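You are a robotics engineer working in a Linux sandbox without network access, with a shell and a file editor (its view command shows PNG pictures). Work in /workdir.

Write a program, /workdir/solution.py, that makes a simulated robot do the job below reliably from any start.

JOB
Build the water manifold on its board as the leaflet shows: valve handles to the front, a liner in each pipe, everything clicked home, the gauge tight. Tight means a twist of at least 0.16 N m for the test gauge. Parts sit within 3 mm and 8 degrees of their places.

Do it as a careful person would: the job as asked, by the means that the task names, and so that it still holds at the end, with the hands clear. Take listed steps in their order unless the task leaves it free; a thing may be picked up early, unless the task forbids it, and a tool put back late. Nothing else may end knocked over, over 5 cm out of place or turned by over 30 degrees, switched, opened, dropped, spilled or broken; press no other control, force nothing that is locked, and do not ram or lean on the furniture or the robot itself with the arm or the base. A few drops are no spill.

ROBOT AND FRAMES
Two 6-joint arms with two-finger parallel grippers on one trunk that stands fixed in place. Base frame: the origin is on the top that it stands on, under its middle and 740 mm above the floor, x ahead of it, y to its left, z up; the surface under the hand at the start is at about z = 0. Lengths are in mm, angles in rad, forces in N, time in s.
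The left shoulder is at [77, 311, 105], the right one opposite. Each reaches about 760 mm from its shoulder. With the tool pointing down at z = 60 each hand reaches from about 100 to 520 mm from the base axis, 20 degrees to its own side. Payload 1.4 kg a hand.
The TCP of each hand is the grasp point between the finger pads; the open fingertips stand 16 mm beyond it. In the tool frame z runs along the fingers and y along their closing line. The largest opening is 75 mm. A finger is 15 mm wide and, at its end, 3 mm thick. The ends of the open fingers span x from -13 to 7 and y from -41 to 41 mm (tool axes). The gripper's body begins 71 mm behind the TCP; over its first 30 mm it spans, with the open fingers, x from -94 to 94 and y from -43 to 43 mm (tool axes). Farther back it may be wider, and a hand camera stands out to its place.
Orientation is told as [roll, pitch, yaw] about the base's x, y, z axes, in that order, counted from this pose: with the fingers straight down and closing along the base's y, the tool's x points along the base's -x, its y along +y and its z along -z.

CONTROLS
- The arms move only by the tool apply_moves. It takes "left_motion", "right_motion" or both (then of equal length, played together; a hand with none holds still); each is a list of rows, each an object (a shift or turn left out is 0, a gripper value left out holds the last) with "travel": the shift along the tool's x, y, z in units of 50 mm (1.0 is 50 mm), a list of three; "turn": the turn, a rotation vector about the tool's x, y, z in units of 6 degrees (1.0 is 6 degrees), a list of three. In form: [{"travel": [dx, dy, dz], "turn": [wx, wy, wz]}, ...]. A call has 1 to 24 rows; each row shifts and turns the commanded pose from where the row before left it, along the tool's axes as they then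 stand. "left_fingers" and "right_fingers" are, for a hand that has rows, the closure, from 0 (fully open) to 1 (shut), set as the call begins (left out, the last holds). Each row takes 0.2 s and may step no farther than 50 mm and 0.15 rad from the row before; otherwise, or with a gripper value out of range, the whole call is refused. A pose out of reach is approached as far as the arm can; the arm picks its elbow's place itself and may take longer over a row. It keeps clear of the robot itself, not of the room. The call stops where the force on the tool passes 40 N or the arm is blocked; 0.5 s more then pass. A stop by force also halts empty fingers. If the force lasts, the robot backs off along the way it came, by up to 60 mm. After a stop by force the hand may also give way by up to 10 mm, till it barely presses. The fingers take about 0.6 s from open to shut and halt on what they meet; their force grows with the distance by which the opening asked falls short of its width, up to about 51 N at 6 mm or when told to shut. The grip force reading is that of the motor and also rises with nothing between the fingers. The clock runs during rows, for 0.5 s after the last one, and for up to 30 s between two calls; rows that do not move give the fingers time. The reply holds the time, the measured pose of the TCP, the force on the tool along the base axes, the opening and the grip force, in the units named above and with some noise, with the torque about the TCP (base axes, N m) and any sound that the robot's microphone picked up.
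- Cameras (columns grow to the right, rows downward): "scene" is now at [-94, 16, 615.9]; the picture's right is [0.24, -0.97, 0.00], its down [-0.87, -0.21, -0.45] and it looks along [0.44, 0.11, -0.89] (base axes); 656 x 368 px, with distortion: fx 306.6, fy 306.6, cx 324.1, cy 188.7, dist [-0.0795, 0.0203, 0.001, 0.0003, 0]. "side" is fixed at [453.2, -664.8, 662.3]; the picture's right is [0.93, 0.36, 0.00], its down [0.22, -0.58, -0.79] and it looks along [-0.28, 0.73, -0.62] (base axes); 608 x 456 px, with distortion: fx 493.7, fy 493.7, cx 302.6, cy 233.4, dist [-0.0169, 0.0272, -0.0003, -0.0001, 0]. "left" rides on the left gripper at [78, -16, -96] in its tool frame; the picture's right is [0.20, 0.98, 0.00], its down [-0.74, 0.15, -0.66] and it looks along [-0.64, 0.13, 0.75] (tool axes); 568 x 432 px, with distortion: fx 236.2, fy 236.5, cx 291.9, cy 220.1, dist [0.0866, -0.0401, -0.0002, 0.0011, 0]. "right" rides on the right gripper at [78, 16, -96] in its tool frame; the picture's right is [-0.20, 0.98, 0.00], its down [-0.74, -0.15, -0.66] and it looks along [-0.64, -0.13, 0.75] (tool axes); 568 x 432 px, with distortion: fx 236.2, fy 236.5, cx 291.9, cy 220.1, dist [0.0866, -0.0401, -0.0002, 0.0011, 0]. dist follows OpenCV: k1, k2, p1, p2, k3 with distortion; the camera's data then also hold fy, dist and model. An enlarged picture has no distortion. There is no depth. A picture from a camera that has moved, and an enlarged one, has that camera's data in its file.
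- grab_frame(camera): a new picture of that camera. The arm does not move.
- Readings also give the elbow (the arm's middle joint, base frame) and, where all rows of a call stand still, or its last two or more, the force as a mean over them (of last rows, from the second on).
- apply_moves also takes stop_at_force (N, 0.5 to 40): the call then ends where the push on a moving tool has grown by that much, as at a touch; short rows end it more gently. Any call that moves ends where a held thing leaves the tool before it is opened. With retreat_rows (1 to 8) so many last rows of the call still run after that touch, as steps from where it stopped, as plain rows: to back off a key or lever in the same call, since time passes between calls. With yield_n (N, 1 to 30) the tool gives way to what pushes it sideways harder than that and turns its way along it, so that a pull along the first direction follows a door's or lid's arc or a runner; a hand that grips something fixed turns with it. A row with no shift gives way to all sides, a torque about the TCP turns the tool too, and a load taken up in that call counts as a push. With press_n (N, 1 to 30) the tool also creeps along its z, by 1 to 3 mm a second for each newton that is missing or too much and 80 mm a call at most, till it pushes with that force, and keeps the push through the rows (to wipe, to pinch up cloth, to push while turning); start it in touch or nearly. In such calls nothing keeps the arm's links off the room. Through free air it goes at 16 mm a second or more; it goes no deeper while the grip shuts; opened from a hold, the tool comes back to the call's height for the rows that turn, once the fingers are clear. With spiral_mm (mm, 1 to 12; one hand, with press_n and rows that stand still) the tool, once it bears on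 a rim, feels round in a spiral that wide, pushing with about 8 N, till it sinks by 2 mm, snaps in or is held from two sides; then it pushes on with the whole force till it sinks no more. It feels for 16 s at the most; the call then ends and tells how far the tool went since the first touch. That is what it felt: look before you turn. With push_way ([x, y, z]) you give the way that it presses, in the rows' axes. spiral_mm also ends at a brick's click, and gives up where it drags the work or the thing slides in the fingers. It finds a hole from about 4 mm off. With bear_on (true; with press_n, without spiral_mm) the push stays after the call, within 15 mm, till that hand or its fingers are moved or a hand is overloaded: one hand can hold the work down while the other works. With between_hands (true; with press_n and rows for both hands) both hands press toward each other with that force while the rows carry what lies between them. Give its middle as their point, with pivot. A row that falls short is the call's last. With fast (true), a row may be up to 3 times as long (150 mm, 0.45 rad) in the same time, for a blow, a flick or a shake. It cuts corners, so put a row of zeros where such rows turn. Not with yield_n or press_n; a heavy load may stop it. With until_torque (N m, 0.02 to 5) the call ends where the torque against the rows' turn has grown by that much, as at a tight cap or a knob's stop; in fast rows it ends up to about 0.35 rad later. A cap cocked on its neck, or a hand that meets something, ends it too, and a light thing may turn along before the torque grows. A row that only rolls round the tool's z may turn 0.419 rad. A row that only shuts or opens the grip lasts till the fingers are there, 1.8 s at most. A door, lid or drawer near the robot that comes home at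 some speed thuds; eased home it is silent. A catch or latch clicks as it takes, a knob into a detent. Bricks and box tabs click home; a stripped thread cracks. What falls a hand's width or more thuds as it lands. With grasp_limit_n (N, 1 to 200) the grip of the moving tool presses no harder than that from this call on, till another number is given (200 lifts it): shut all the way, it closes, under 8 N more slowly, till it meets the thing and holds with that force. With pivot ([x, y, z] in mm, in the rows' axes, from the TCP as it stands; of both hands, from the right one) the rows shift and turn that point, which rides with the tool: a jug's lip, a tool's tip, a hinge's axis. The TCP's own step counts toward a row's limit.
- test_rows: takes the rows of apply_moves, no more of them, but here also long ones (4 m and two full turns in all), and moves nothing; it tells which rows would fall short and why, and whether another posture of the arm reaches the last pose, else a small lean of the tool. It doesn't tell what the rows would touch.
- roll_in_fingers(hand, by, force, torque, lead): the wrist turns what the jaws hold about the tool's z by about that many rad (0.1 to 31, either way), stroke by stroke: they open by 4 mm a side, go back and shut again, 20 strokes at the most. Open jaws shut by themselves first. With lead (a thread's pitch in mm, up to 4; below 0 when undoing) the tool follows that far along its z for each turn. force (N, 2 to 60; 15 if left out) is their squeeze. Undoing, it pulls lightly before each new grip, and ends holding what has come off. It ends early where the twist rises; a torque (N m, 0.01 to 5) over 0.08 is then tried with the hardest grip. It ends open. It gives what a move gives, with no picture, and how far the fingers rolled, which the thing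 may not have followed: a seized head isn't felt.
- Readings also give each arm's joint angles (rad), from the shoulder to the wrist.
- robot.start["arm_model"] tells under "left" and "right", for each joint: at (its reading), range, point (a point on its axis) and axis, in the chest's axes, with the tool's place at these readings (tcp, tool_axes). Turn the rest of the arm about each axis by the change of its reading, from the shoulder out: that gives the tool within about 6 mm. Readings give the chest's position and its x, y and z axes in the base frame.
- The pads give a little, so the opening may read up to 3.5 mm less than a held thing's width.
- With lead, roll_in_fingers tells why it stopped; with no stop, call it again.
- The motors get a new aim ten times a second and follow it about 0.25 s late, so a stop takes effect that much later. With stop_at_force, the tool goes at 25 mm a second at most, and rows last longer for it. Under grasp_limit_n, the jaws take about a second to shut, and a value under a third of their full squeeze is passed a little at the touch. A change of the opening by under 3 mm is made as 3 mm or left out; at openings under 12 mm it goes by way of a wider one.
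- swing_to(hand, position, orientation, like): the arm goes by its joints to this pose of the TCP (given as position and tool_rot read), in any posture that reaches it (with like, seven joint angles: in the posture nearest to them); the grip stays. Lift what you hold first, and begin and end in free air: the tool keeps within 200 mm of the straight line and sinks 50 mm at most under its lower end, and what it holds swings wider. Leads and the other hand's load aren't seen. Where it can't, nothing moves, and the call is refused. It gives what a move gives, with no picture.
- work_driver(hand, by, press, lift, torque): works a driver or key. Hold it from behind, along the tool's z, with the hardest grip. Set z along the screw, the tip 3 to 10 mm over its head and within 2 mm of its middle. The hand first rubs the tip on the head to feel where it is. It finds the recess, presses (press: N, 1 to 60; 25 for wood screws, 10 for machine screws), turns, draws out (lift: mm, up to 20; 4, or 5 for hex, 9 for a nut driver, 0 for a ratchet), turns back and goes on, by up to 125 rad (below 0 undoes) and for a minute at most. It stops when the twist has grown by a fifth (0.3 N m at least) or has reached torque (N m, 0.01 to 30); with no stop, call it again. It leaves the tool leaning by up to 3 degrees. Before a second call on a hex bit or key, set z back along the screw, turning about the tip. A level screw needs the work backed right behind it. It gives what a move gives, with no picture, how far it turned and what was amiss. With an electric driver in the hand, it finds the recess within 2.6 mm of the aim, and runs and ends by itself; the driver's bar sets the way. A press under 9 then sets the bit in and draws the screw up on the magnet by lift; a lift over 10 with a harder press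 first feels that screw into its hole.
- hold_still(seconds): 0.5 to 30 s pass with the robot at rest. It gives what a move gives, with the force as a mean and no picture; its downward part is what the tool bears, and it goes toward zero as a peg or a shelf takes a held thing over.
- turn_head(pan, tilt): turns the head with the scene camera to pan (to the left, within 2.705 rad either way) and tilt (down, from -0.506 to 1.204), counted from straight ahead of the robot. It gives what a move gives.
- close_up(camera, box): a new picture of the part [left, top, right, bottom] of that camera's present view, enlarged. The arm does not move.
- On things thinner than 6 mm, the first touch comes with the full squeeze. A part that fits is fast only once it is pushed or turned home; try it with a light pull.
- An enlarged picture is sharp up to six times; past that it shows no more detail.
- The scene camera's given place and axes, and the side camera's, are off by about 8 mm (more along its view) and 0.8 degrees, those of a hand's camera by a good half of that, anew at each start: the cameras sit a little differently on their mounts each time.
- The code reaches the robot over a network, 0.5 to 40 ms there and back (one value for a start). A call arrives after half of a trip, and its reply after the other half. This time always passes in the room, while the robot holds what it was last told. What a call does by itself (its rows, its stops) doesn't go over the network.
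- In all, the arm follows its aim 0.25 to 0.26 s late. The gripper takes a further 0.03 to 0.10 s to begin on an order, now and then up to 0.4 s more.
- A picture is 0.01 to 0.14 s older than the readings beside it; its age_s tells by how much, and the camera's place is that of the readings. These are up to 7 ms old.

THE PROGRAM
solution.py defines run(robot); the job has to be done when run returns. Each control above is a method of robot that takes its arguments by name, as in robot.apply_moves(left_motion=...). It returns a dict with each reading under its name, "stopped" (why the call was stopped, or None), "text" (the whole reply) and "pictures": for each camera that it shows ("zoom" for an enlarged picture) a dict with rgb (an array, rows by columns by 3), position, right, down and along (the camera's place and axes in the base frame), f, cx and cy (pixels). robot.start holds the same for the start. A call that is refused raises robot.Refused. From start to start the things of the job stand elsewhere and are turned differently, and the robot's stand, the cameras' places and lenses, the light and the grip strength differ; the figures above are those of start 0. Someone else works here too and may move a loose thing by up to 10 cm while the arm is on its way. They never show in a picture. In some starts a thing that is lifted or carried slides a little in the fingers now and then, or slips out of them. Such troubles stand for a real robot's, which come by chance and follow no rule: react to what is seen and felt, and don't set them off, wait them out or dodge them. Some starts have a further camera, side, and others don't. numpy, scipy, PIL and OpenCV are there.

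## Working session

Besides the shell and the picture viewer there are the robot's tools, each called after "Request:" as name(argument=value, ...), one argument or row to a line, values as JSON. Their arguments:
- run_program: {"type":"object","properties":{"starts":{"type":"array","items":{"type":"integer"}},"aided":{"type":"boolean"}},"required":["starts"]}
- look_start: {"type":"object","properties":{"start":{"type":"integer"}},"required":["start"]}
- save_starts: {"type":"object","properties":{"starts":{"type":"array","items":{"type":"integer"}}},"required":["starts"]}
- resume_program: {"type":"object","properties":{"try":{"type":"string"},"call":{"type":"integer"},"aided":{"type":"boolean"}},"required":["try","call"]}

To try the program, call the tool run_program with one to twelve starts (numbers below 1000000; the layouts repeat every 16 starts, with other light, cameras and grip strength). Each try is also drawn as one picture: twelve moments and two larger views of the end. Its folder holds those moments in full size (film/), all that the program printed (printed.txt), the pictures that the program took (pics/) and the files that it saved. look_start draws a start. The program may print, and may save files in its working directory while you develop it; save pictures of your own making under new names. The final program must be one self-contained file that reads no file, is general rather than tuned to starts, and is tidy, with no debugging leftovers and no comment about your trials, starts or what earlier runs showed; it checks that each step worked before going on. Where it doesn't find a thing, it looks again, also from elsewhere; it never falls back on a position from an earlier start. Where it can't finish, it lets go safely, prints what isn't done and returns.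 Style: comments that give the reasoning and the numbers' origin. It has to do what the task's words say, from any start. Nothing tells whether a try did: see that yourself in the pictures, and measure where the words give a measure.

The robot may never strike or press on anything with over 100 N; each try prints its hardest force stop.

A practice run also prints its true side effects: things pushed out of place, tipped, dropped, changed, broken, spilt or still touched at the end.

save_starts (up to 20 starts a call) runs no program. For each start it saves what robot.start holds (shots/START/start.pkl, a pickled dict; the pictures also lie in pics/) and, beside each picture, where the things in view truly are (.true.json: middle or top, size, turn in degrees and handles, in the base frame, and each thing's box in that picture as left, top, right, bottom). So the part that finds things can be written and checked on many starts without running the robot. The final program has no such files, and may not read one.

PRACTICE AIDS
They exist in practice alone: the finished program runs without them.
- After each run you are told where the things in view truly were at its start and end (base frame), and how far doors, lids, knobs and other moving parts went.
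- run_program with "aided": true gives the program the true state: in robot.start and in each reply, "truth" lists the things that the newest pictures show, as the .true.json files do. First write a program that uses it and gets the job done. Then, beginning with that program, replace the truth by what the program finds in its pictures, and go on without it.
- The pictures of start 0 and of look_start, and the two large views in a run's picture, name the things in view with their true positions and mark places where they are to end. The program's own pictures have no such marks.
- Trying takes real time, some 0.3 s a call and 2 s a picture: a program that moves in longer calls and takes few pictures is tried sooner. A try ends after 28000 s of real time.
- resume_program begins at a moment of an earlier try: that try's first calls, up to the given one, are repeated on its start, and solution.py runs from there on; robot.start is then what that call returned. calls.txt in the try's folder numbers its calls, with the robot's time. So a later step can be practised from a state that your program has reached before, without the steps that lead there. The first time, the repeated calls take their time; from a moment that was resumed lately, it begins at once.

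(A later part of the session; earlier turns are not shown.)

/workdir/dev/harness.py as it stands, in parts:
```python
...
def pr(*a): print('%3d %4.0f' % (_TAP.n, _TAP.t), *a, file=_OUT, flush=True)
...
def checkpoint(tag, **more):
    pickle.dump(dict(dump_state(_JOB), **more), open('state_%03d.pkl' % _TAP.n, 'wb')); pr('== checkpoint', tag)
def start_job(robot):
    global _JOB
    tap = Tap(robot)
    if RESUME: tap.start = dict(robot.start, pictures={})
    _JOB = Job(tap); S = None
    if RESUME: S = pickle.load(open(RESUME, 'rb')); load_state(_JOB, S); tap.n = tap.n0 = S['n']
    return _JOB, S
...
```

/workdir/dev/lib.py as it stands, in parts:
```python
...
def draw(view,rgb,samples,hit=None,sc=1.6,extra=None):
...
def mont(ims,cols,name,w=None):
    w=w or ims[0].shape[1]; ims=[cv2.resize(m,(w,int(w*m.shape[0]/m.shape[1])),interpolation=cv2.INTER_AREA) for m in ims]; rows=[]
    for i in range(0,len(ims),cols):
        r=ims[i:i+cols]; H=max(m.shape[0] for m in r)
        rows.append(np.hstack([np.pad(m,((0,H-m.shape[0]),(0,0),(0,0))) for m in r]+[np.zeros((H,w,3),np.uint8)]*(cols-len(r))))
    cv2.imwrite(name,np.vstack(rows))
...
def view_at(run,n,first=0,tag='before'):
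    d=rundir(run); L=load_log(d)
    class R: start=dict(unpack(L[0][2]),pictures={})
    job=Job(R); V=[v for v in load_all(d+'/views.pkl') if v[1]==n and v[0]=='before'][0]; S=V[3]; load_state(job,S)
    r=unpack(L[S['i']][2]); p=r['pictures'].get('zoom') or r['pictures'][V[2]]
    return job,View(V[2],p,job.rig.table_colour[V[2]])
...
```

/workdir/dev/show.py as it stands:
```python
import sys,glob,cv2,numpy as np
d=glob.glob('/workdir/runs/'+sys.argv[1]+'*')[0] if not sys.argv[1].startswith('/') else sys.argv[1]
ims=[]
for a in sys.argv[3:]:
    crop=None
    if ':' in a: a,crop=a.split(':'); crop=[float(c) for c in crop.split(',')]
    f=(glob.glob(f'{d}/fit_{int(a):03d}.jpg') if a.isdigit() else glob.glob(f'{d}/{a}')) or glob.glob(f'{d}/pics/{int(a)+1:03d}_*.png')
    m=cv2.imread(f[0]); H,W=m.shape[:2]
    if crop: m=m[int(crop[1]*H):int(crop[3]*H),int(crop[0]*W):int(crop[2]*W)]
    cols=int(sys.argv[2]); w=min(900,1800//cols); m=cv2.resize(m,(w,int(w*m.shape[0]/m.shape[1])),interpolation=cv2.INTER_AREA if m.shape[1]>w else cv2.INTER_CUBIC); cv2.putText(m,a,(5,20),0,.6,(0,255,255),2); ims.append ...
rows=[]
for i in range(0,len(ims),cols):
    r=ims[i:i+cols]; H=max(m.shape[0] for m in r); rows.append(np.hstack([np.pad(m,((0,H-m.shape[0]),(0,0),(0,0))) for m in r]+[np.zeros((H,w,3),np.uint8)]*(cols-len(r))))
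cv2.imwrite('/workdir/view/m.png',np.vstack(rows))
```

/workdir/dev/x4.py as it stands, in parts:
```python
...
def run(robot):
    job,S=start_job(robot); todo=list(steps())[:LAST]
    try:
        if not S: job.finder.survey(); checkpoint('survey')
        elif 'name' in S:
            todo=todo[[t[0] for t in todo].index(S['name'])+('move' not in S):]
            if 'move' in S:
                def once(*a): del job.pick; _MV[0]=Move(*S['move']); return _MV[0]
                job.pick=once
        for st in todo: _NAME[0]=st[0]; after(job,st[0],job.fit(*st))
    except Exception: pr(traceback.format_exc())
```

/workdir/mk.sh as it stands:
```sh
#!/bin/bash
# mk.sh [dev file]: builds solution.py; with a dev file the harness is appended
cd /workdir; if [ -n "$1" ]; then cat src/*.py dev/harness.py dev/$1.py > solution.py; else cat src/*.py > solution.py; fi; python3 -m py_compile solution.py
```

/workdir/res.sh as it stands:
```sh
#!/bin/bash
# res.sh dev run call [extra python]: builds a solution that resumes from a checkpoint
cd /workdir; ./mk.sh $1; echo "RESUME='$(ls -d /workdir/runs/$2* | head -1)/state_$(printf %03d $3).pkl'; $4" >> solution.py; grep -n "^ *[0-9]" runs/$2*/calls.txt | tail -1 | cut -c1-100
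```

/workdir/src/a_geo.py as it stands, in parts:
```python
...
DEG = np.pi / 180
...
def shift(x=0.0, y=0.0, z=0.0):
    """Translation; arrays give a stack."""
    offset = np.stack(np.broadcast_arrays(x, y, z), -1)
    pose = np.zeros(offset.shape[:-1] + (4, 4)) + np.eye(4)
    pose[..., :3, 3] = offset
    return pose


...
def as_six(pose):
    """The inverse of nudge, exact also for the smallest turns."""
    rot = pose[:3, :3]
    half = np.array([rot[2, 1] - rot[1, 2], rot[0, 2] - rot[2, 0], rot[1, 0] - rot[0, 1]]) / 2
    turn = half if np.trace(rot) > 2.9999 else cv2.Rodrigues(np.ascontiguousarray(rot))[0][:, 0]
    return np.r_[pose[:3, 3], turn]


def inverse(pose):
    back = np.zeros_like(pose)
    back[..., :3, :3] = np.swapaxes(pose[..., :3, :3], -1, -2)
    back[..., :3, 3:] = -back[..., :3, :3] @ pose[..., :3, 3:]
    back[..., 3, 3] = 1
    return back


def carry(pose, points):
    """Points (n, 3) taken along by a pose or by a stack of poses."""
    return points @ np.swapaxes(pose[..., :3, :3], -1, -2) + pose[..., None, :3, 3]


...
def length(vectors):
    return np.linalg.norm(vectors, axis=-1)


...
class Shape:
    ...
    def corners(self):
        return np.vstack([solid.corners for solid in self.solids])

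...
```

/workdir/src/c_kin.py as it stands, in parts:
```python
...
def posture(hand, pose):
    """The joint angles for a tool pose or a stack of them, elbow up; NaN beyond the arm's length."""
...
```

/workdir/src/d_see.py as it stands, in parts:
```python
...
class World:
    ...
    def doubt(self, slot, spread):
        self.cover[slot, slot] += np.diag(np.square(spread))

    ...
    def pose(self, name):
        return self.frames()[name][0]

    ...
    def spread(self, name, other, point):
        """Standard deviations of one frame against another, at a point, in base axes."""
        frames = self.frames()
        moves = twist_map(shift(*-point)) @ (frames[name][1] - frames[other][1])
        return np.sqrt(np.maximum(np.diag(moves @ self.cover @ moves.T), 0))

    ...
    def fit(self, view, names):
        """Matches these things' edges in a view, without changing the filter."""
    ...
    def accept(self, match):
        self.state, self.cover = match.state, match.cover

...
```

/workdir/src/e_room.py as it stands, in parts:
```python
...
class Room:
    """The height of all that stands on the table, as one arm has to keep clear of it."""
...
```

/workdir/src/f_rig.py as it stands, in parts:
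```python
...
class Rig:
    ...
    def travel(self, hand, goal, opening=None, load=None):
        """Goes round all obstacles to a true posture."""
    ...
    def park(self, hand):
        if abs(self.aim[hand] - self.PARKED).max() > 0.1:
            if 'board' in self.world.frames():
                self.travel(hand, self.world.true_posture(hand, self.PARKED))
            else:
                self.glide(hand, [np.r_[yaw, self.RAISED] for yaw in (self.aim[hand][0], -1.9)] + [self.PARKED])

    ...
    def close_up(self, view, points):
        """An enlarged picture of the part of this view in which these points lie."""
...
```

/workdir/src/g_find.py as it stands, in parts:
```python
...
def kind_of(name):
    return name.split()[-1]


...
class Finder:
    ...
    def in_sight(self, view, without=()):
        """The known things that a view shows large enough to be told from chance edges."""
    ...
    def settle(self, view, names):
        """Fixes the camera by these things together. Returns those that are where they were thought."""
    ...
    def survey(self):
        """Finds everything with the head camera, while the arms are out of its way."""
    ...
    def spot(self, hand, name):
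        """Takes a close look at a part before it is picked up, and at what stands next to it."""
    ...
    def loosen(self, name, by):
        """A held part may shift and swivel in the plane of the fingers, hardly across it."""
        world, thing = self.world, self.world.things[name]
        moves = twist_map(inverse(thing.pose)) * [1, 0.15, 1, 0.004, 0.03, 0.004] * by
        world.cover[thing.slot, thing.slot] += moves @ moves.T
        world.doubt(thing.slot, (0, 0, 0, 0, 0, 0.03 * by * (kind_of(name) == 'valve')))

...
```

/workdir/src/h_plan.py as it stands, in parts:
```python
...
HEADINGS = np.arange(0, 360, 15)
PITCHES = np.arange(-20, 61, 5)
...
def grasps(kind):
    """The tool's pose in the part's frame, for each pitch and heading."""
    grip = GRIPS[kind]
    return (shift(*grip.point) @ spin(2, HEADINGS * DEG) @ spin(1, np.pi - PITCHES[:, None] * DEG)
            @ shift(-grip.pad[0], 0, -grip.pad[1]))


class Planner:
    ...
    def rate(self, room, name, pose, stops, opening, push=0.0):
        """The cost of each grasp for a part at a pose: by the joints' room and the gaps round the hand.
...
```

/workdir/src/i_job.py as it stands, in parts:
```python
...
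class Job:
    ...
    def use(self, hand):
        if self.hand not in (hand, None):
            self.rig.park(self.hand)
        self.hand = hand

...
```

View /workdir/view/m.png

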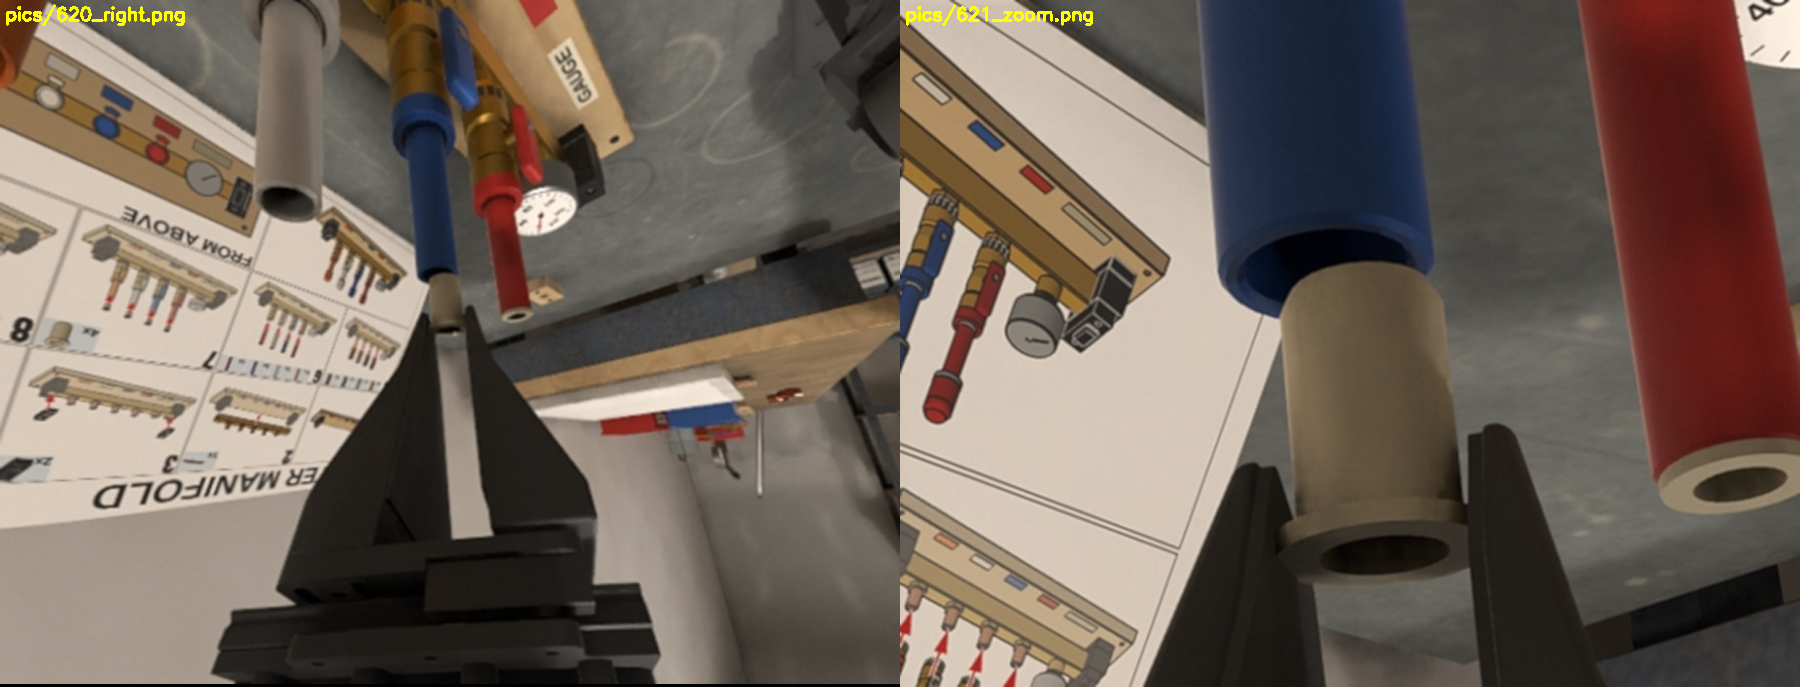

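```bash
cd /workdir; export OMP_NUM_THREADS=1; cat > dev/t17.py <<'EOF'
exec(open('/workdir/dev/lib.py').read())
job,v=view_at('024',562); w=job.world; job2,v2=view_at('024',563)
def rel(a,b): return (as_six(inverse(w.pose(b))@w.pose(a))*[1,1,1,1e3,1e3,1e3]).round(1)
def show():
    P,Ln=w.pose('blue pipe'),w.pose('blue liner'); print('foot-mouth',(Ln[:3,3]-carry(P,np.array([[0,0,84.]]))[0]).round(2),'centre-centre',(carry(Ln,np.array([[0,0,10.]]))-carry(P,np.array([[0,0,42.]])))[0].round(1),'tilt',(Ln[:2,2]/DEG).round(1),(P[:2,2]/DEG).round(1),'sd',w.spread('blue liner','blue pipe',Ln[:3,3])[:3].round(2))
show()
for n in('blue pipe','red pipe'): w.doubt(w.things[n].slot,(0,0,0,.02,.02,0))
job.finder.loosen('blue liner',2); ims=[]
for view in (v,v2):
    if view is v2: w.head=job2.world.head
    for names in (['blue pipe','red pipe','red liner']+(['blue valve','red valve','white pipe'] if view is v2 else []),['blue liner']):
        m=w.fit(view,names); print(m.strain,m.shown,m.edges,m.colour); w.accept(m); show()
    m=w.fit(view,['blue pipe','red pipe','red liner','blue liner']); ims.append(draw(view,view.raw,m.samples,m.hit,2))
mont(ims,2,'/workdir/view/m.png',1000)
EOF
python3 dev/t17.py
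```

```text
foot-mouth [-2.07  0.88  4.23] centre-centre [-1.8  0.8 56.2] tilt [ 0.3 -0.1] [ 0.3 -0.1] sd [0.56 0.69 0.4 ]
1.1832128516057727 {'blue pipe': np.float64(0.3048128342245989), 'red pipe': np.float64(0.32608695652173914), 'red liner': np.float64(0.48214285714285715)} {'blue pipe': np.float64(0.8983050847457628), 'red pipe': np.float64(0.9193548387096774), 'red liner': np.float64(0.9642857142857143)} {'blue pipe': np.float64(0.7833463805062431), 'red pipe': np.float64(0.6275229644775391), 'red liner': np.float64(0.9375)}
foot-mouth [-1.71  0.66  4.12] centre-centre [-1.6  0.7 56.1] tilt [ 0.3 -0.2] [0.1 0.1] sd [1.43 2.4  2.06]
2.5398182572628296 {'blue liner': np.float64(0.7207207207207207)} {'blue liner': np.float64(0.9024390243902439)} {'blue liner': np.float64(0.23397348821163177)}
foot-mouth [-0.5   3.12  1.61] centre-centre [-0.1  3.4 53.6] tilt [1.9 1.4] [0.1 0.1] sd [0.36 0.44 0.27]
6.080700359915838 {'blue pipe': np.float64(0.6021505376344086), 'red pipe': np.float64(0.6413043478260869), 'red liner': np.float64(0.6226415094339622), 'blue valve': np.float64(0.5078534031413613), 'red valve': np.float64(0.7393617021276596), 'white pipe': np.float64(0.6042780748663101)} {'blue pipe': np.float64(0.9298245614035088), 'red pipe': np.float64(0.8833333333333333), 'red liner': np.float64(0.9117647058823529), 'blue valve': np.float64(0.8181818181818182), 'red valve': np.float64(0.8439716312056738), 'white pipe': np.float64(0.9217391304347826)} {'blue pipe': np.float64(0.6500016489336568), 'red pipe': np.float64(0.6734573610367314), 'red liner': np.float64(0.9444444444444444), 'blue valve': np.float64(0.6602922327378217), 'red valve': np.float64(0.8194596075242565), 'white pipe': np.float64(0.9677978243146624)}
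foot-mouth [-0.2   3.47  1.39] centre-centre [-0.   3.6 53.4] tilt [1.8 1.3] [-0.2 -0.2] sd [0.33 0.39 0.24]
0.0 {'blue liner': 0.0} {'blue liner': 0.0} {'blue liner': 0.0}Traceback (most recent call last):
  File "/workdir/dev/t17.py", line 12, in <module>
    m=w.fit(view,names); print(m.strain,m.shown,m.edges,m.colour); w.accept(m); show()
                                                                                ~~~~^^
  File "/workdir/dev/t17.py", line 5, in show
    P,Ln=w.pose('blue pipe'),w.pose('blue liner'); print('foot-mouth',(Ln[:3,3]-carry(P,np.array([[0,0,84.]]))[0]).round(2),'centre-centre',(carry(Ln,np.array([[0,0,10.]]))-carry(P,np.array([[0,0,42.]])))[0].round(1),'tilt',(Ln[:2,2]/DEG).round(1),(P[:2,2]/DEG).round(1),'sd',w.spread('blue liner','blue pipe',Ln[:3,3])[:3].round(2))
         ~~~~~~^^^^^^^^^^^^^
  File "/workdir/src/d_see.py", line 287, in pose
    return self.frames()[name][0]
           ~~~~~~~~~~~^^
  File "/workdir/src/d_see.py", line 260, in frames
    frames = {'table': (np.eye(4), np.zeros((6, len(state))))}
                                                ~~~^^^^^^^
TypeError: object of type 'NoneType' has no len()
```

```bash
cd /workdir; python3 dev/show.py 024 2 pics/621_zoom.png:0.32,0.27,0.70,0.88 pics/621_zoom.png:0.78,0.5,1.0,0.82
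```

```text
(no output)
```

View /workdir/view/m.png

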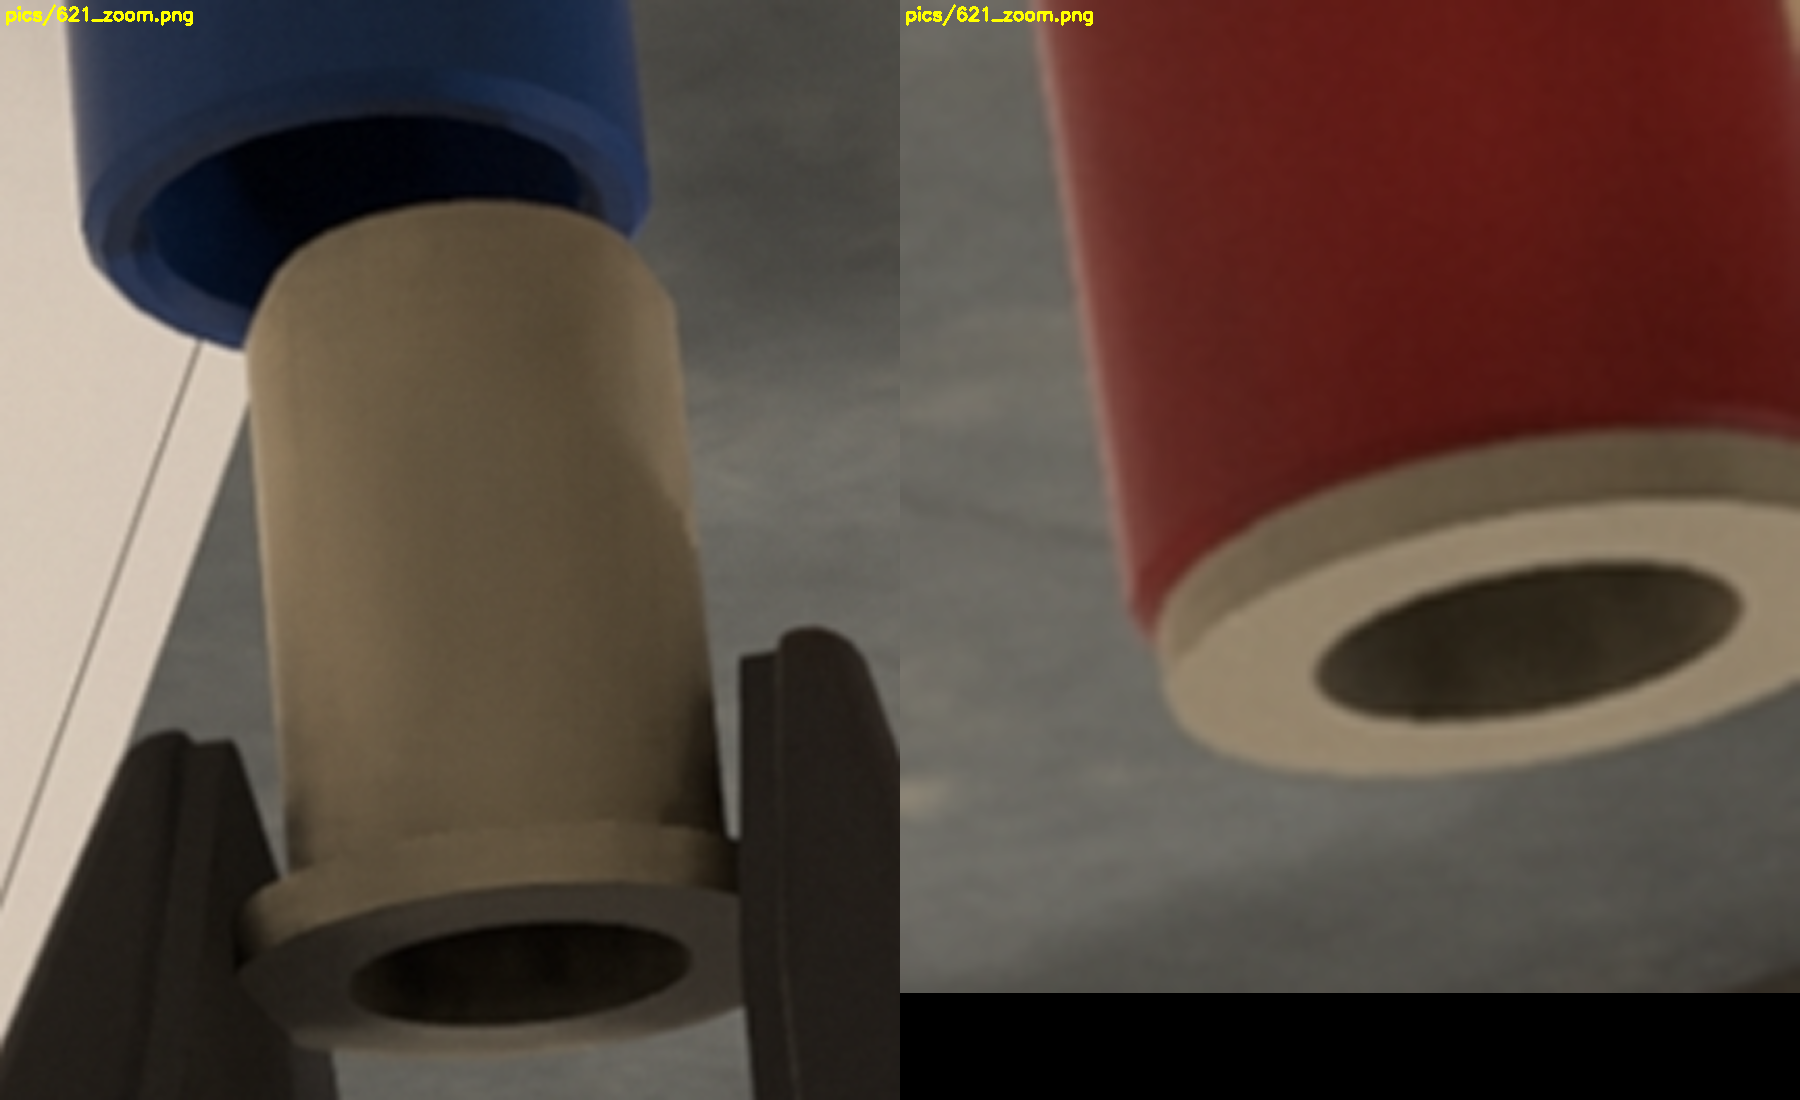

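```bash
cd /workdir; cat dev/snap.py; cat > dev/x6.py <<'EOF'
exec(open('/workdir/dev/x4.py').read())
def run(robot):
    job,S=start_job(robot); rig,w=job.rig,job.world; hand=job.hand
    def zoom(v,names,pad=6):
        pts=np.vstack([carry(w.pose(n),w.things[n].shape.corners()) for n in names]); pts=np.vstack([pts+pad,pts-pad])
        z=rig.close_up(v,pts); job.finder.settle(z,job.finder.in_sight(z))
    def tour(name,picks,rise,zooms):
        room=Room(w,hand,[]); pose=w.pose(name); k=kind_of(name)
        c=job.planner.rate(room,name,pose,[(rise,66)],40); ok=np.argwhere(np.isfinite(c)); T=shift(z=rise)@pose@grasps(k)
        eyes=np.array([carry(T[i,j],np.array([[78,16,-96.]]))[0] for i,j in ok]); chosen=[int(eyes[:,2].argmin())]
        while len(chosen)<picks: chosen.append(int(length(eyes[:,None]-eyes[chosen]).min(1).argmax()))
        for n in chosen:
            i,j=ok[n]; pr('tour',name,PITCHES[i],HEADINGS[j])
            try: rig.travel(hand,posture(hand,T[i,j]),40)
            except Trouble as e: pr(e); continue
            v=rig.view(hand); job.finder.spot(hand,name) if k=='cap' else job.finder.settle(v,job.finder.in_sight(v))
            for z in zooms: zoom(v,z)
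    try:
        tour('red liner',4,30,[['red liner'],['blue pipe','red pipe'],['blue valve','red valve']])
        tour('white liner',3,55,[['white liner','orange liner']])
        tour('white cap',4,50,[['white cap']])
        tour('orange cap',3,50,[['orange cap']])
        rig.park(hand); v=rig.view('scene'); job.finder.settle(v,['board'])
        for z in (['red pipe','blue pipe'],['red valve','orange valve'],['white cap'],['orange cap'],['white liner']): zoom(v,z)
    except Exception: pr(traceback.format_exc())
EOF
./res.sh x6 022 544
```

```text
SNAPS=[]
def snap(w,view,rgb,names,tag,sig):
    fr=w.frames(); cam=view.camera
    SNAPS.append(dict(cam=cam,rgb=cv2.imencode('.png',rgb)[1],focal=view.focal,centre=view.centre,bend=view.bend,table=view.table,
      camkey=(tag,cam,tuple(w.q[cam].round(4)) if cam in SIDE else tuple(w.head[:3,2].round(2))),C=fr[cam+' camera'][0],
      things={n:(fr[n][0],(tag,n,w.things[n].parent,w.things[n].pose.tobytes(),tuple(w.q[w.things[n].parent].round(4)) if w.things[n].parent in SIDE else 0),sig(n)) for n in names},
      poses={n:fr[n][0] for n in fr}, q={h:w.true_posture(h) for h in SIDE}))
class Fake:
    def __init__(s,L): s.start=unpack(L[0][2])
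583:583 742.0 s grab_frame
```

Request:
resume_program(
  try="022_start0",
  call=544,
  aided=true,
)

```text
start 0: the program ran to its end; ended at 738 s after 30 calls; force stops 0; side effects: none; picture: runs/025_start0/film.png
truly, at the start (base frame, mm): brass manifold bar middle [364.0, 159.0, 26.0], turned -93.0 degrees; pipe liner middle [285.0, -127.0, 18.0], turned -90.0 degrees; pipe liner middle [285.0, -169.0, 18.0], turned -90.0 degrees; pipe liner middle [285.0, -211.0, 18.0], turned -90.0 degrees; pipe liner middle [285.0, -253.0, 18.0], turned -90.0 degrees; saddle clamp middle [401.0, 497.0, 9.0], turned -92.0 degrees; saddle clamp middle [385.0, 432.0, 9.0], turned -81.0 degrees; test gauge middle [390.0, 565.0, 31.0], turned -90.0 degrees; red ball valve middle [264.0, 380.0, 33.0], turned -116.0 degrees; blue ball valve middle [109.0, 454.0, 33.0], turned -70.0 degrees; white ball valve middle [277.0, 471.0, 33.0], turned -81.0 degrees; orange ball valve middle [161.0, 371.0, 33.0], turned -114.0 degrees; red pipe length middle [360.0, -169.0, 48.0], turned -90.0 degrees; blue pipe length middle [360.0, -253.0, 48.0], turned -90.0 degrees; white pipe length middle [360.0, -127.0, 48.0], turned -90.0 degrees; orange pipe length middle [360.0, -211.0, 48.0], turned -90.0 degrees
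truly, at the end (base frame, mm): brass manifold bar middle [255.0, 145.0, 56.0], turned -90.0 degrees; pipe liner middle [256.0, 197.0, 196.0], turned -22.0 degrees; pipe liner middle [285.0, -169.0, 18.0], turned -90.0 degrees; pipe liner middle [285.0, -211.0, 18.0], turned -90.0 degrees; pipe liner middle [285.0, -253.0, 18.0], turned -90.0 degrees; saddle clamp middle [255.0, 308.0, 65.0], turned -90.0 degrees; saddle clamp middle [255.0, -18.0, 65.0], turned -90.0 degrees; test gauge middle [255.0, 257.0, 81.0], turned -166.0 degrees; red ball valve middle [249.0, 198.0, 94.0], turned -91.0 degrees; blue ball valve middle [249.0, 141.0, 94.0], turned -89.0 degrees; white ball valve middle [249.0, 85.0, 94.0], turned -91.0 degrees; orange ball valve middle [249.0, 29.0, 94.0], turned -89.0 degrees; red pipe length middle [256.0, 199.0, 149.0], turned -45.0 degrees; blue pipe length middle [255.0, 141.0, 148.0], turned -44.0 degrees; white pipe length middle [255.0, 84.0, 148.0], turned -60.0 degrees; orange pipe length middle [255.0, 30.0, 148.0], turned -44.0 degrees
```

```bash
cd /workdir; cut -c1-260 runs/025_start0/out.txt | tail -40; ls runs/025_start0/pics | tail -20
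```

```text
552  712    fit right strain 2.5 red pipe 24/40/78; red liner 56/27/33
553  712    fit right strain 2.6 gauge 28/57/96; red valve 21/72/56; red pipe 61/52/74; red liner 56/18/19; blue pipe 43/80/65
553  712    fit right strain 2.8 gauge 28/54/96; red valve 21/68/56; red pipe 61/59/73; blue pipe 43/82/65
554  712    fit right strain 2.3 gauge 35/75/96; first clamp 9/50/74; red valve 21/70/55; red pipe 61/62/73; red liner 56/22/13; blue pipe 43/85/65
554  712    fit right strain 1.8 gauge 35/75/96; red valve 21/68/56; red pipe 61/65/74; blue pipe 43/83/65
554  712 tour red liner 45 45
556  716    fit right strain 2.5 board 10/69/50; gauge 56/95/97; first clamp 43/56/94; red valve 52/84/76; red pipe 62/52/61; red liner 59/29/20; blue pipe 47/64/84
556  716    fit right strain 2.5 gauge 56/91/97; first clamp 43/57/94; red valve 52/81/76; red pipe 63/57/61; blue pipe 46/68/83
557  716    fit right strain 2.2 red pipe 28/70/61; red liner 59/32/37
557  716    fit right strain 2.2 red pipe 28/72/61
558  716    fit right strain 3.8 board 7/60/50; gauge 56/95/96; first clamp 43/62/94; red valve 54/72/78; red pipe 63/77/63; red liner 59/26/28; blue pipe 48/73/86
558  716    fit right strain 3.8 gauge 56/95/96; first clamp 43/62/94; red valve 54/70/78; red pipe 63/77/63; blue pipe 48/73/81
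559  716    fit right strain 1.8 gauge 21/83/96; red valve 55/73/75; red pipe 46/89/64; blue pipe 48/79/87
559  716 tour red liner 55 15
561  719    fit right strain 1.3 gauge 49/83/95; red valve 47/76/76; red pipe 63/76/72; red liner 58/41/5; blue pipe 60/77/75
561  719    fit right strain 1.2 gauge 49/83/95; red valve 47/76/76; red pipe 63/77/70; blue pipe 60/77/75
562  719    fit right strain 2.0 red pipe 26/90/65; red liner 58/41/5
562  719    fit right strain 2.0 red pipe 26/90/65
563  719    fit right strain 2.8 gauge 20/66/50; red valve 54/68/80; red pipe 64/85/74; red liner 58/38/5; blue pipe 61/84/77
563  719    fit right strain 2.5 gauge 20/66/50; red valve 54/68/80; red pipe 63/86/74; blue pipe 61/84/77
564  719    fit right strain 1.4 red valve 55/75/74; red pipe 63/90/73; red liner 58/33/5; blue pipe 63/85/78
564  719    fit right strain 1.1 red valve 55/75/74; red pipe 63/89/73; blue pipe 63/86/78
564  719 tour white liner 50 30
566  724    fit right strain 3.3 board 16/67/87; pipe rack 91/91/84; liner rack 87/95/96; second clamp 56/69/67; red cap 40/85/76; white liner 75/95/44; white cap 37/86/94; orange valve 27/72/40; orange liner 75/94/61
567  724    fit right strain 6.0 pipe rack 9/83/50; liner rack 22/94/89; white liner 75/96/44; orange liner 75/96/62
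567  724 tour white liner 0 255
569  730    fit right strain 1.9 pipe rack 67/78/96; liner rack 80/67/96; red cap 99/76/27; white cap 100/80/41
570  730    fit right strain 3.2 liner rack 37/90/91; white liner 72/97/50; orange liner 68/95/44
570  730 tour white liner 30 120
573  738    fit right strain 2.5 board 27/87/90; pipe rack 68/80/96; liner rack 79/81/91; second clamp 47/61/75; white cap 100/91/68; orange valve 46/66/39; orange liner 74/96/58
574  738    fit right strain 5.0 liner rack 46/75/94; white liner 74/97/54; white cap 85/80/56; orange liner 74/94/73
574  738 Traceback (most recent call last):
  File "solution.py", line 2013, in run
    tour('white cap',4,50,[['white cap']])
    ~~~~^^^^^^^^^^^^^^^^^^^^^^^^^^^^^^^^^^
  File "solution.py", line 2002, in tour
    eyes=np.array([carry(T[i,j],np.array([[78,16,-96.]]))[0] for i,j in ok]); chosen=[int(eyes[:,2].argmin())]
                                                                                          ~~~~^^^^^
IndexError: too many indices for array: array is 1-dimensional, but 2 were indexed

619_right.json
619_right.png
620_zoom.json
620_zoom.png
621_zoom.json
621_zoom.png
622_zoom.json
622_zoom.png
624_right.json
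624_right.png
625_zoom.json
625_zoom.png
627_right.json
627_right.png
628_zoom.json
628_zoom.png
631_right.json
631_right.png
632_zoom.json
632_zoom.png
```

```bash
cd /workdir; python3 dev/show.py 025 3 pics/611_zoom.png pics/615_zoom.png pics/616_zoom.png pics/617_zoom.png pics/620_zoom.png pics/625_zoom.png pics/628_zoom.png pics/632_zoom.png pics/631_right.png
```

```text
(no output)
```

View /workdir/view/m.png

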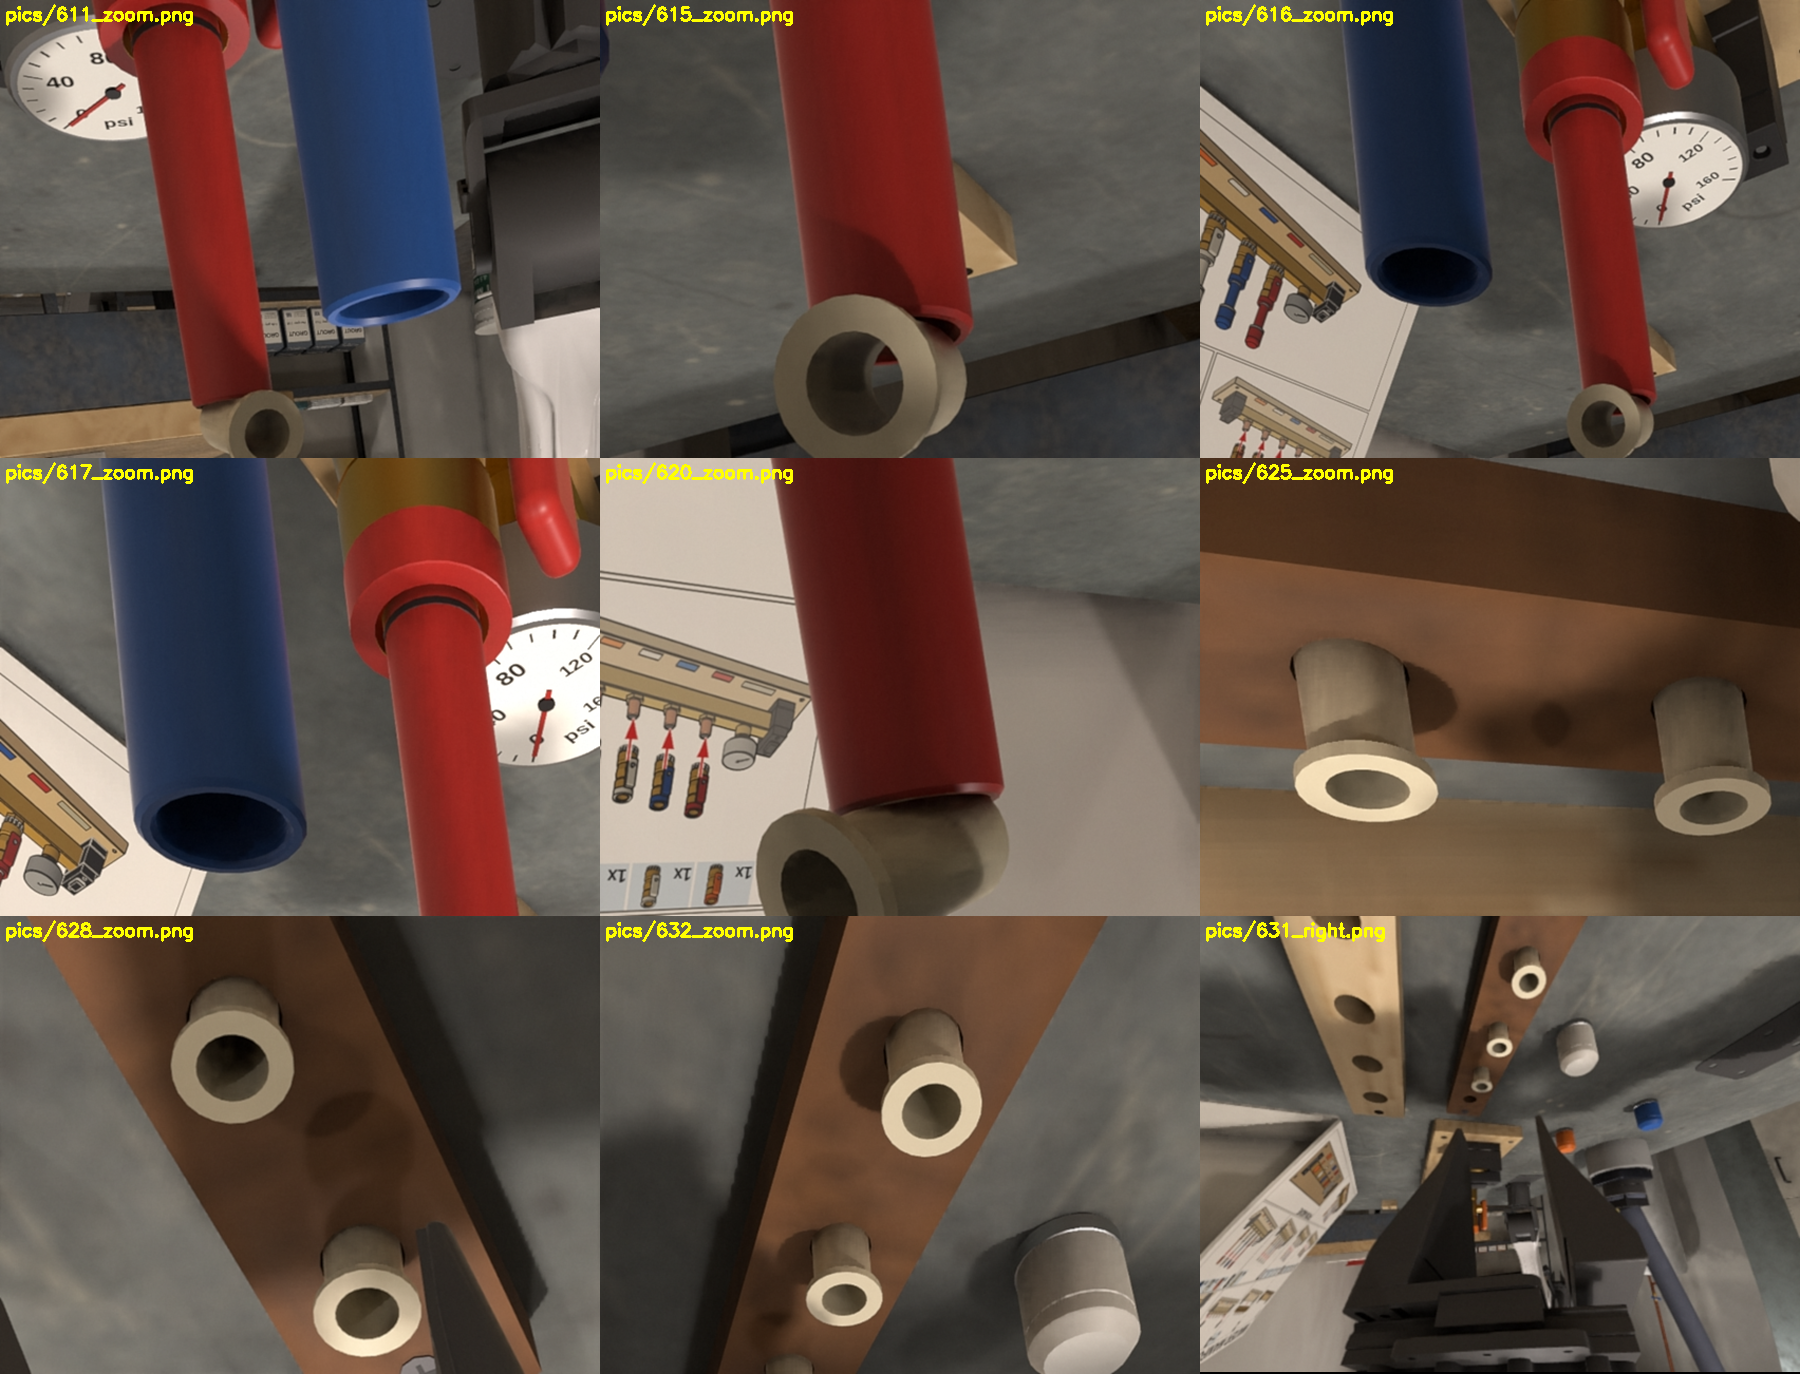

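```bash
cd /workdir; python3 - <<'EOF'
import re
s=open('dev/x6.py').read()
i=s.index('    try:\n        tour(')
s=s[:i]+'''    try:
        job.finder.survey(); checkpoint('survey')
        for name,n,rise,zs in (('red pipe',3,45,[['red pipe','blue pipe','white pipe','orange pipe'],['red pipe']]),('white liner',2,60,[['white liner','orange liner','blue liner'],['white liner']]),('white cap',2,62,[['white cap']]),('orange cap',2,62,[['orange cap']]),('red cap',2,62,[['red cap']]),('blue cap',2,62,[['blue cap']])):
            hand='left' if w.pose(name)[1,3]>0 else 'right'; job.use(hand)
            try: tour(name,n,rise,zs)
            except Exception: pr(traceback.format_exc())
    except Exception: pr(traceback.format_exc())
'''
open('dev/x6.py','w').write(s)
EOF
./mk.sh x6; python3 -c "
import json,glob
for t in json.load(open(glob.glob('shots/0/pics/*scene.true.json')[0]))['things']: print({k:v for k,v in t.items() if k!='box'})" | cut -c1-220 | sed -n '1,3p;9,14p'
```

```text
{'name': 'brass manifold bar', 'centre': [364.0, 159.0, 26.0], 'size': [350.0, 26.0, 51.0], 'yaw': -93.0, 'tilt': 0, 'foot_top_z': [0.0, 51.0]}
{'name': 'pipe liner', 'centre': [285.0, -127.0, 18.0], 'size': [15.0, 15.0, 20.0], 'yaw': -90.0, 'tilt': 0, 'foot_top_z': [8.0, 28.0]}
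{'name': 'pipe liner', 'centre': [285.0, -169.0, 18.0], 'size': [15.0, 15.0, 20.0], 'yaw': -90.0, 'tilt': 0, 'foot_top_z': [8.0, 28.0]}
{'name': 'red ball valve', 'centre': [264.0, 380.0, 33.0], 'size': [26.0, 38.0, 66.0], 'yaw': -116.0, 'tilt': 0, 'foot_top_z': [0.0, 66.0]}
{'name': 'blue ball valve', 'centre': [109.0, 454.0, 33.0], 'size': [26.0, 38.0, 66.0], 'yaw': -70.0, 'tilt': 0, 'foot_top_z': [0.0, 66.0]}
{'name': 'white ball valve', 'centre': [277.0, 471.0, 33.0], 'size': [26.0, 38.0, 66.0], 'yaw': -81.0, 'tilt': 0, 'foot_top_z': [0.0, 66.0]}
{'name': 'orange ball valve', 'centre': [161.0, 371.0, 33.0], 'size': [26.0, 38.0, 66.0], 'yaw': -114.0, 'tilt': 0, 'foot_top_z': [0.0, 66.0]}
{'name': 'red pipe length', 'centre': [360.0, -169.0, 48.0], 'size': [16.0, 16.0, 84.0], 'yaw': -90.0, 'tilt': 0, 'foot_top_z': [6.0, 90.0]}
{'name': 'blue pipe length', 'centre': [360.0, -253.0, 48.0], 'size': [16.0, 16.0, 84.0], 'yaw': -90.0, 'tilt': 0, 'foot_top_z': [6.0, 90.0]}
```

Request:
run_program(
  starts=[1,6],
  aided=true,
)

```text
start 1: the program ran to its end; ended at 138 s after 70 calls; force stops 0; side effects: none; picture: runs/026_start1/film.png
truly, at the start (base frame, mm): brass manifold bar middle [374.0, 98.0, 26.0], turned -106.0 degrees; pipe liner middle [285.0, -127.0, 18.0], turned -90.0 degrees; pipe liner middle [286.0, -169.0, 18.0], turned -85.0 degrees; pipe liner middle [285.0, -211.0, 18.0], turned -90.0 degrees; pipe liner middle [285.0, -254.0, 18.0], turned -80.0 degrees; saddle clamp middle [400.0, 493.0, 9.0], turned -60.0 degrees; saddle clamp middle [385.0, 385.0, 9.0], turned -62.0 degrees; test gauge middle [390.0, 565.0, 31.0], turned -90.0 degrees; red ball valve middle [293.0, 539.0, 33.0], turned -118.0 degrees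; blue ball valve middle [210.0, 585.0, 33.0], turned -87.0 degrees; white ball valve middle [254.0, 422.0, 33.0], turned -113.0 degrees; orange ball valve middle [183.0, 507.0, 33.0], turned -75.0 degrees; red pipe length middle [360.0, -169.0, 48.0], turned -90.0 degrees; blue pipe length middle [360.0, -253.0, 48.0], turned -90.0 degrees; white pipe length middle [360.0, -127.0, 48.0], turned -90.0 degrees; orange pipe length middle [360.0, -211.0, 48.0], turned -90.0 degrees
truly, at the end (base frame, mm): brass manifold bar middle [374.0, 98.0, 26.0], turned -106.0 degrees; pipe liner middle [285.0, -127.0, 18.0], turned -90.0 degrees; pipe liner middle [286.0, -169.0, 18.0], turned -85.0 degrees; pipe liner middle [285.0, -211.0, 18.0], turned -90.0 degrees; pipe liner middle [285.0, -254.0, 18.0], turned -80.0 degrees; saddle clamp middle [400.0, 493.0, 9.0], turned -60.0 degrees; saddle clamp middle [385.0, 385.0, 9.0], turned -62.0 degrees; test gauge middle [390.0, 565.0, 31.0], turned -90.0 degrees; red ball valve middle [293.0, 539.0, 33.0], turned -118.0 degrees; blue ball valve middle [210.0, 585.0, 33.0], turned -87.0 degrees; white ball valve middle [254.0, 422.0, 33.0], turned -113.0 degrees; orange ball valve middle [183.0, 507.0, 33.0], turned -75.0 degrees; red pipe length middle [360.0, -169.0, 48.0], turned -90.0 degrees; blue pipe length middle [360.0, -253.0, 48.0], turned -90.0 degrees; white pipe length middle [360.0, -127.0, 48.0], turned -90.0 degrees; orange pipe length middle [360.0, -211.0, 48.0], turned -90.0 degrees

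start 6: the program ran to its end; ended at 133 s after 70 calls; force stops 0; side effects: none; picture: runs/026_start6/film.png
truly, at the start (base frame, mm): brass manifold bar middle [362.0, 85.0, 26.0], turned -101.0 degrees; pipe liner middle [285.0, -127.0, 18.0], turned -90.0 degrees; pipe liner middle [285.0, -169.0, 18.0], turned -90.0 degrees; pipe liner middle [285.0, -211.0, 18.0], turned -90.0 degrees; pipe liner middle [285.0, -253.0, 18.0], turned -90.0 degrees; saddle clamp middle [384.0, 486.0, 9.0], turned -100.0 degrees; saddle clamp middle [252.0, 378.0, 9.0], turned -114.0 degrees; test gauge middle [390.0, 565.0, 31.0], turned -90.0 degrees; red ball valve middle [181.0, 402.0, 33.0], turned -92.0 degrees; blue ball valve middle [257.0, 526.0, 33.0], turned -121.0 degrees; white ball valve middle [387.0, 354.0, 33.0], turned -69.0 degrees; orange ball valve middle [174.0, 501.0, 33.0], turned -93.0 degrees; red pipe length middle [360.0, -169.0, 48.0], turned -90.0 degrees; blue pipe length middle [360.0, -253.0, 48.0], turned -90.0 degrees; white pipe length middle [360.0, -127.0, 48.0], turned -90.0 degrees; orange pipe length middle [360.0, -211.0, 48.0], turned -90.0 degrees
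truly, at the end (base frame, mm): brass manifold bar middle [362.0, 85.0, 26.0], turned -101.0 degrees; pipe liner middle [285.0, -127.0, 18.0], turned -90.0 degrees; pipe liner middle [285.0, -169.0, 18.0], turned -90.0 degrees; pipe liner middle [285.0, -211.0, 18.0], turned -90.0 degrees; pipe liner middle [285.0, -253.0, 18.0], turned -90.0 degrees; saddle clamp middle [384.0, 486.0, 9.0], turned -100.0 degrees; saddle clamp middle [252.0, 378.0, 9.0], turned -114.0 degrees; test gauge middle [390.0, 565.0, 31.0], turned -90.0 degrees; red ball valve middle [181.0, 402.0, 33.0], turned -92.0 degrees; blue ball valve middle [257.0, 526.0, 33.0], turned -121.0 degrees; white ball valve middle [387.0, 354.0, 33.0], turned -69.0 degrees; orange ball valve middle [174.0, 501.0, 33.0], turned -93.0 degrees; red pipe length middle [360.0, -169.0, 48.0], turned -90.0 degrees; blue pipe length middle [360.0, -253.0, 48.0], turned -90.0 degrees; white pipe length middle [360.0, -127.0, 48.0], turned -90.0 degrees; orange pipe length middle [360.0, -211.0, 48.0], turned -90.0 degrees
```

```bash
cd /workdir; grep -v "fit " runs/026_start1/out.txt | cut -c1-200; ls runs/026_start1/pics | tr '\n' ' '; python3 dev/show.py 026_start1 4 $(cd runs/026_start1; ls pics/*zoom.png | tail -8) ; cp view/m.png view/m0.png; python3 dev/show.py 026_start6 4 $(cd runs/026_start6; ls pics/*zoom.png | tail -8); python3 -c "
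import cv2,numpy as np
cv2.imwrite('view/m.png',np.vstack([cv2.imread('view/m0.png'),cv2.imread('view/m.png')]))"
```

```text
 13   19 == checkpoint survey
 13   19 tour red pipe 60 330
 18   54 tour red pipe 20 135
 23   62 tour red pipe -5 270
 28   71 tour white liner 50 90
 33   78 tour white liner 30 285
 38   87 tour white cap 45 330
 42   90 tour white cap 15 135
 47   98 tour orange cap 45 15
 51  104 tour orange cap 15 180
 55  112 Traceback (most recent call last):
  File "solution.py", line 2014, in run
    try: tour(name,n,rise,zs)
         ~~~~^^^^^^^^^^^^^^^^
  File "solution.py", line 2009, in tour
    for z in zooms: zoom(v,z)
                    ~~~~^^^^^
  File "solution.py", line 1997, in zoom
    pts=np.vstack([carry(w.pose(n),w.things[n].shape.corners()) for n in names]); pts=np.vstack([pts+pad,pts-pad])
                         ~~~~~~^^^
  File "solution.py", line 838, in pose
    return self.frames()[name][0]
           ~~~~~~~~~~~~~^^^^^^
KeyError: 'orange cap'

 55  112 tour red cap 45 300
 60  121 tour red cap 15 105
 65  129 tour blue cap 45 0
 70  137 tour blue cap 5 165
 70  137 the right arm has no free way
000_left.json 000_left.png 000_right.json 000_right.png 000_scene.json 000_scene.png 000_side.json 000_side.png 007_scene.json 007_scene.png 009_scene.json 009_scene.png 010_zoom.json 010_zoom.png 011_zoom.json 011_zoom.png 012_zoom.json 012_zoom.png 013_zoom.json 013_zoom.png 014_zoom.json 014_zoom.png 015_zoom.json 015_zoom.png 019_right.json 019_right.png 020_zoom.json 020_zoom.png 022_zoom.json 022_zoom.png 026_right.json 026_right.png 027_zoom.json 027_zoom.png 028_zoom.json 028_zoom.png 032_right.json 032_right.png 033_zoom.json 033_zoom.png 034_zoom.json 034_zoom.png 038_right.json 038_right.png 039_zoom.json 039_zoom.png 040_zoom.json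 040_zoom.png 044_right.json 044_right.png 045_zoom.json 045_zoom.png 046_zoom.json 046_zoom.png 048_right.json 048_right.png 049_right.json 049_right.png 050_zoom.json 050_zoom.png 055_right.json 055_right.png 056_right.json 056_right.png 057_zoom.json 057_zoom.png 060_right.json 060_right.png 061_right.json 061_right.png 062_zoom.json 062_zoom.png 066_right.json 066_right.png 067_right.json 067_right.png 071_right.json 071_right.png 072_right.json 072_right.png 073_zoom.json 073_zoom.png 077_right.json 077_right.png 078_right.json 078_right.png 079_zoom.json 079_zoom.png 083_right.json 083_right.png 084_right.json 084_right.png 085_zoom.json 085_zoom.png 
```

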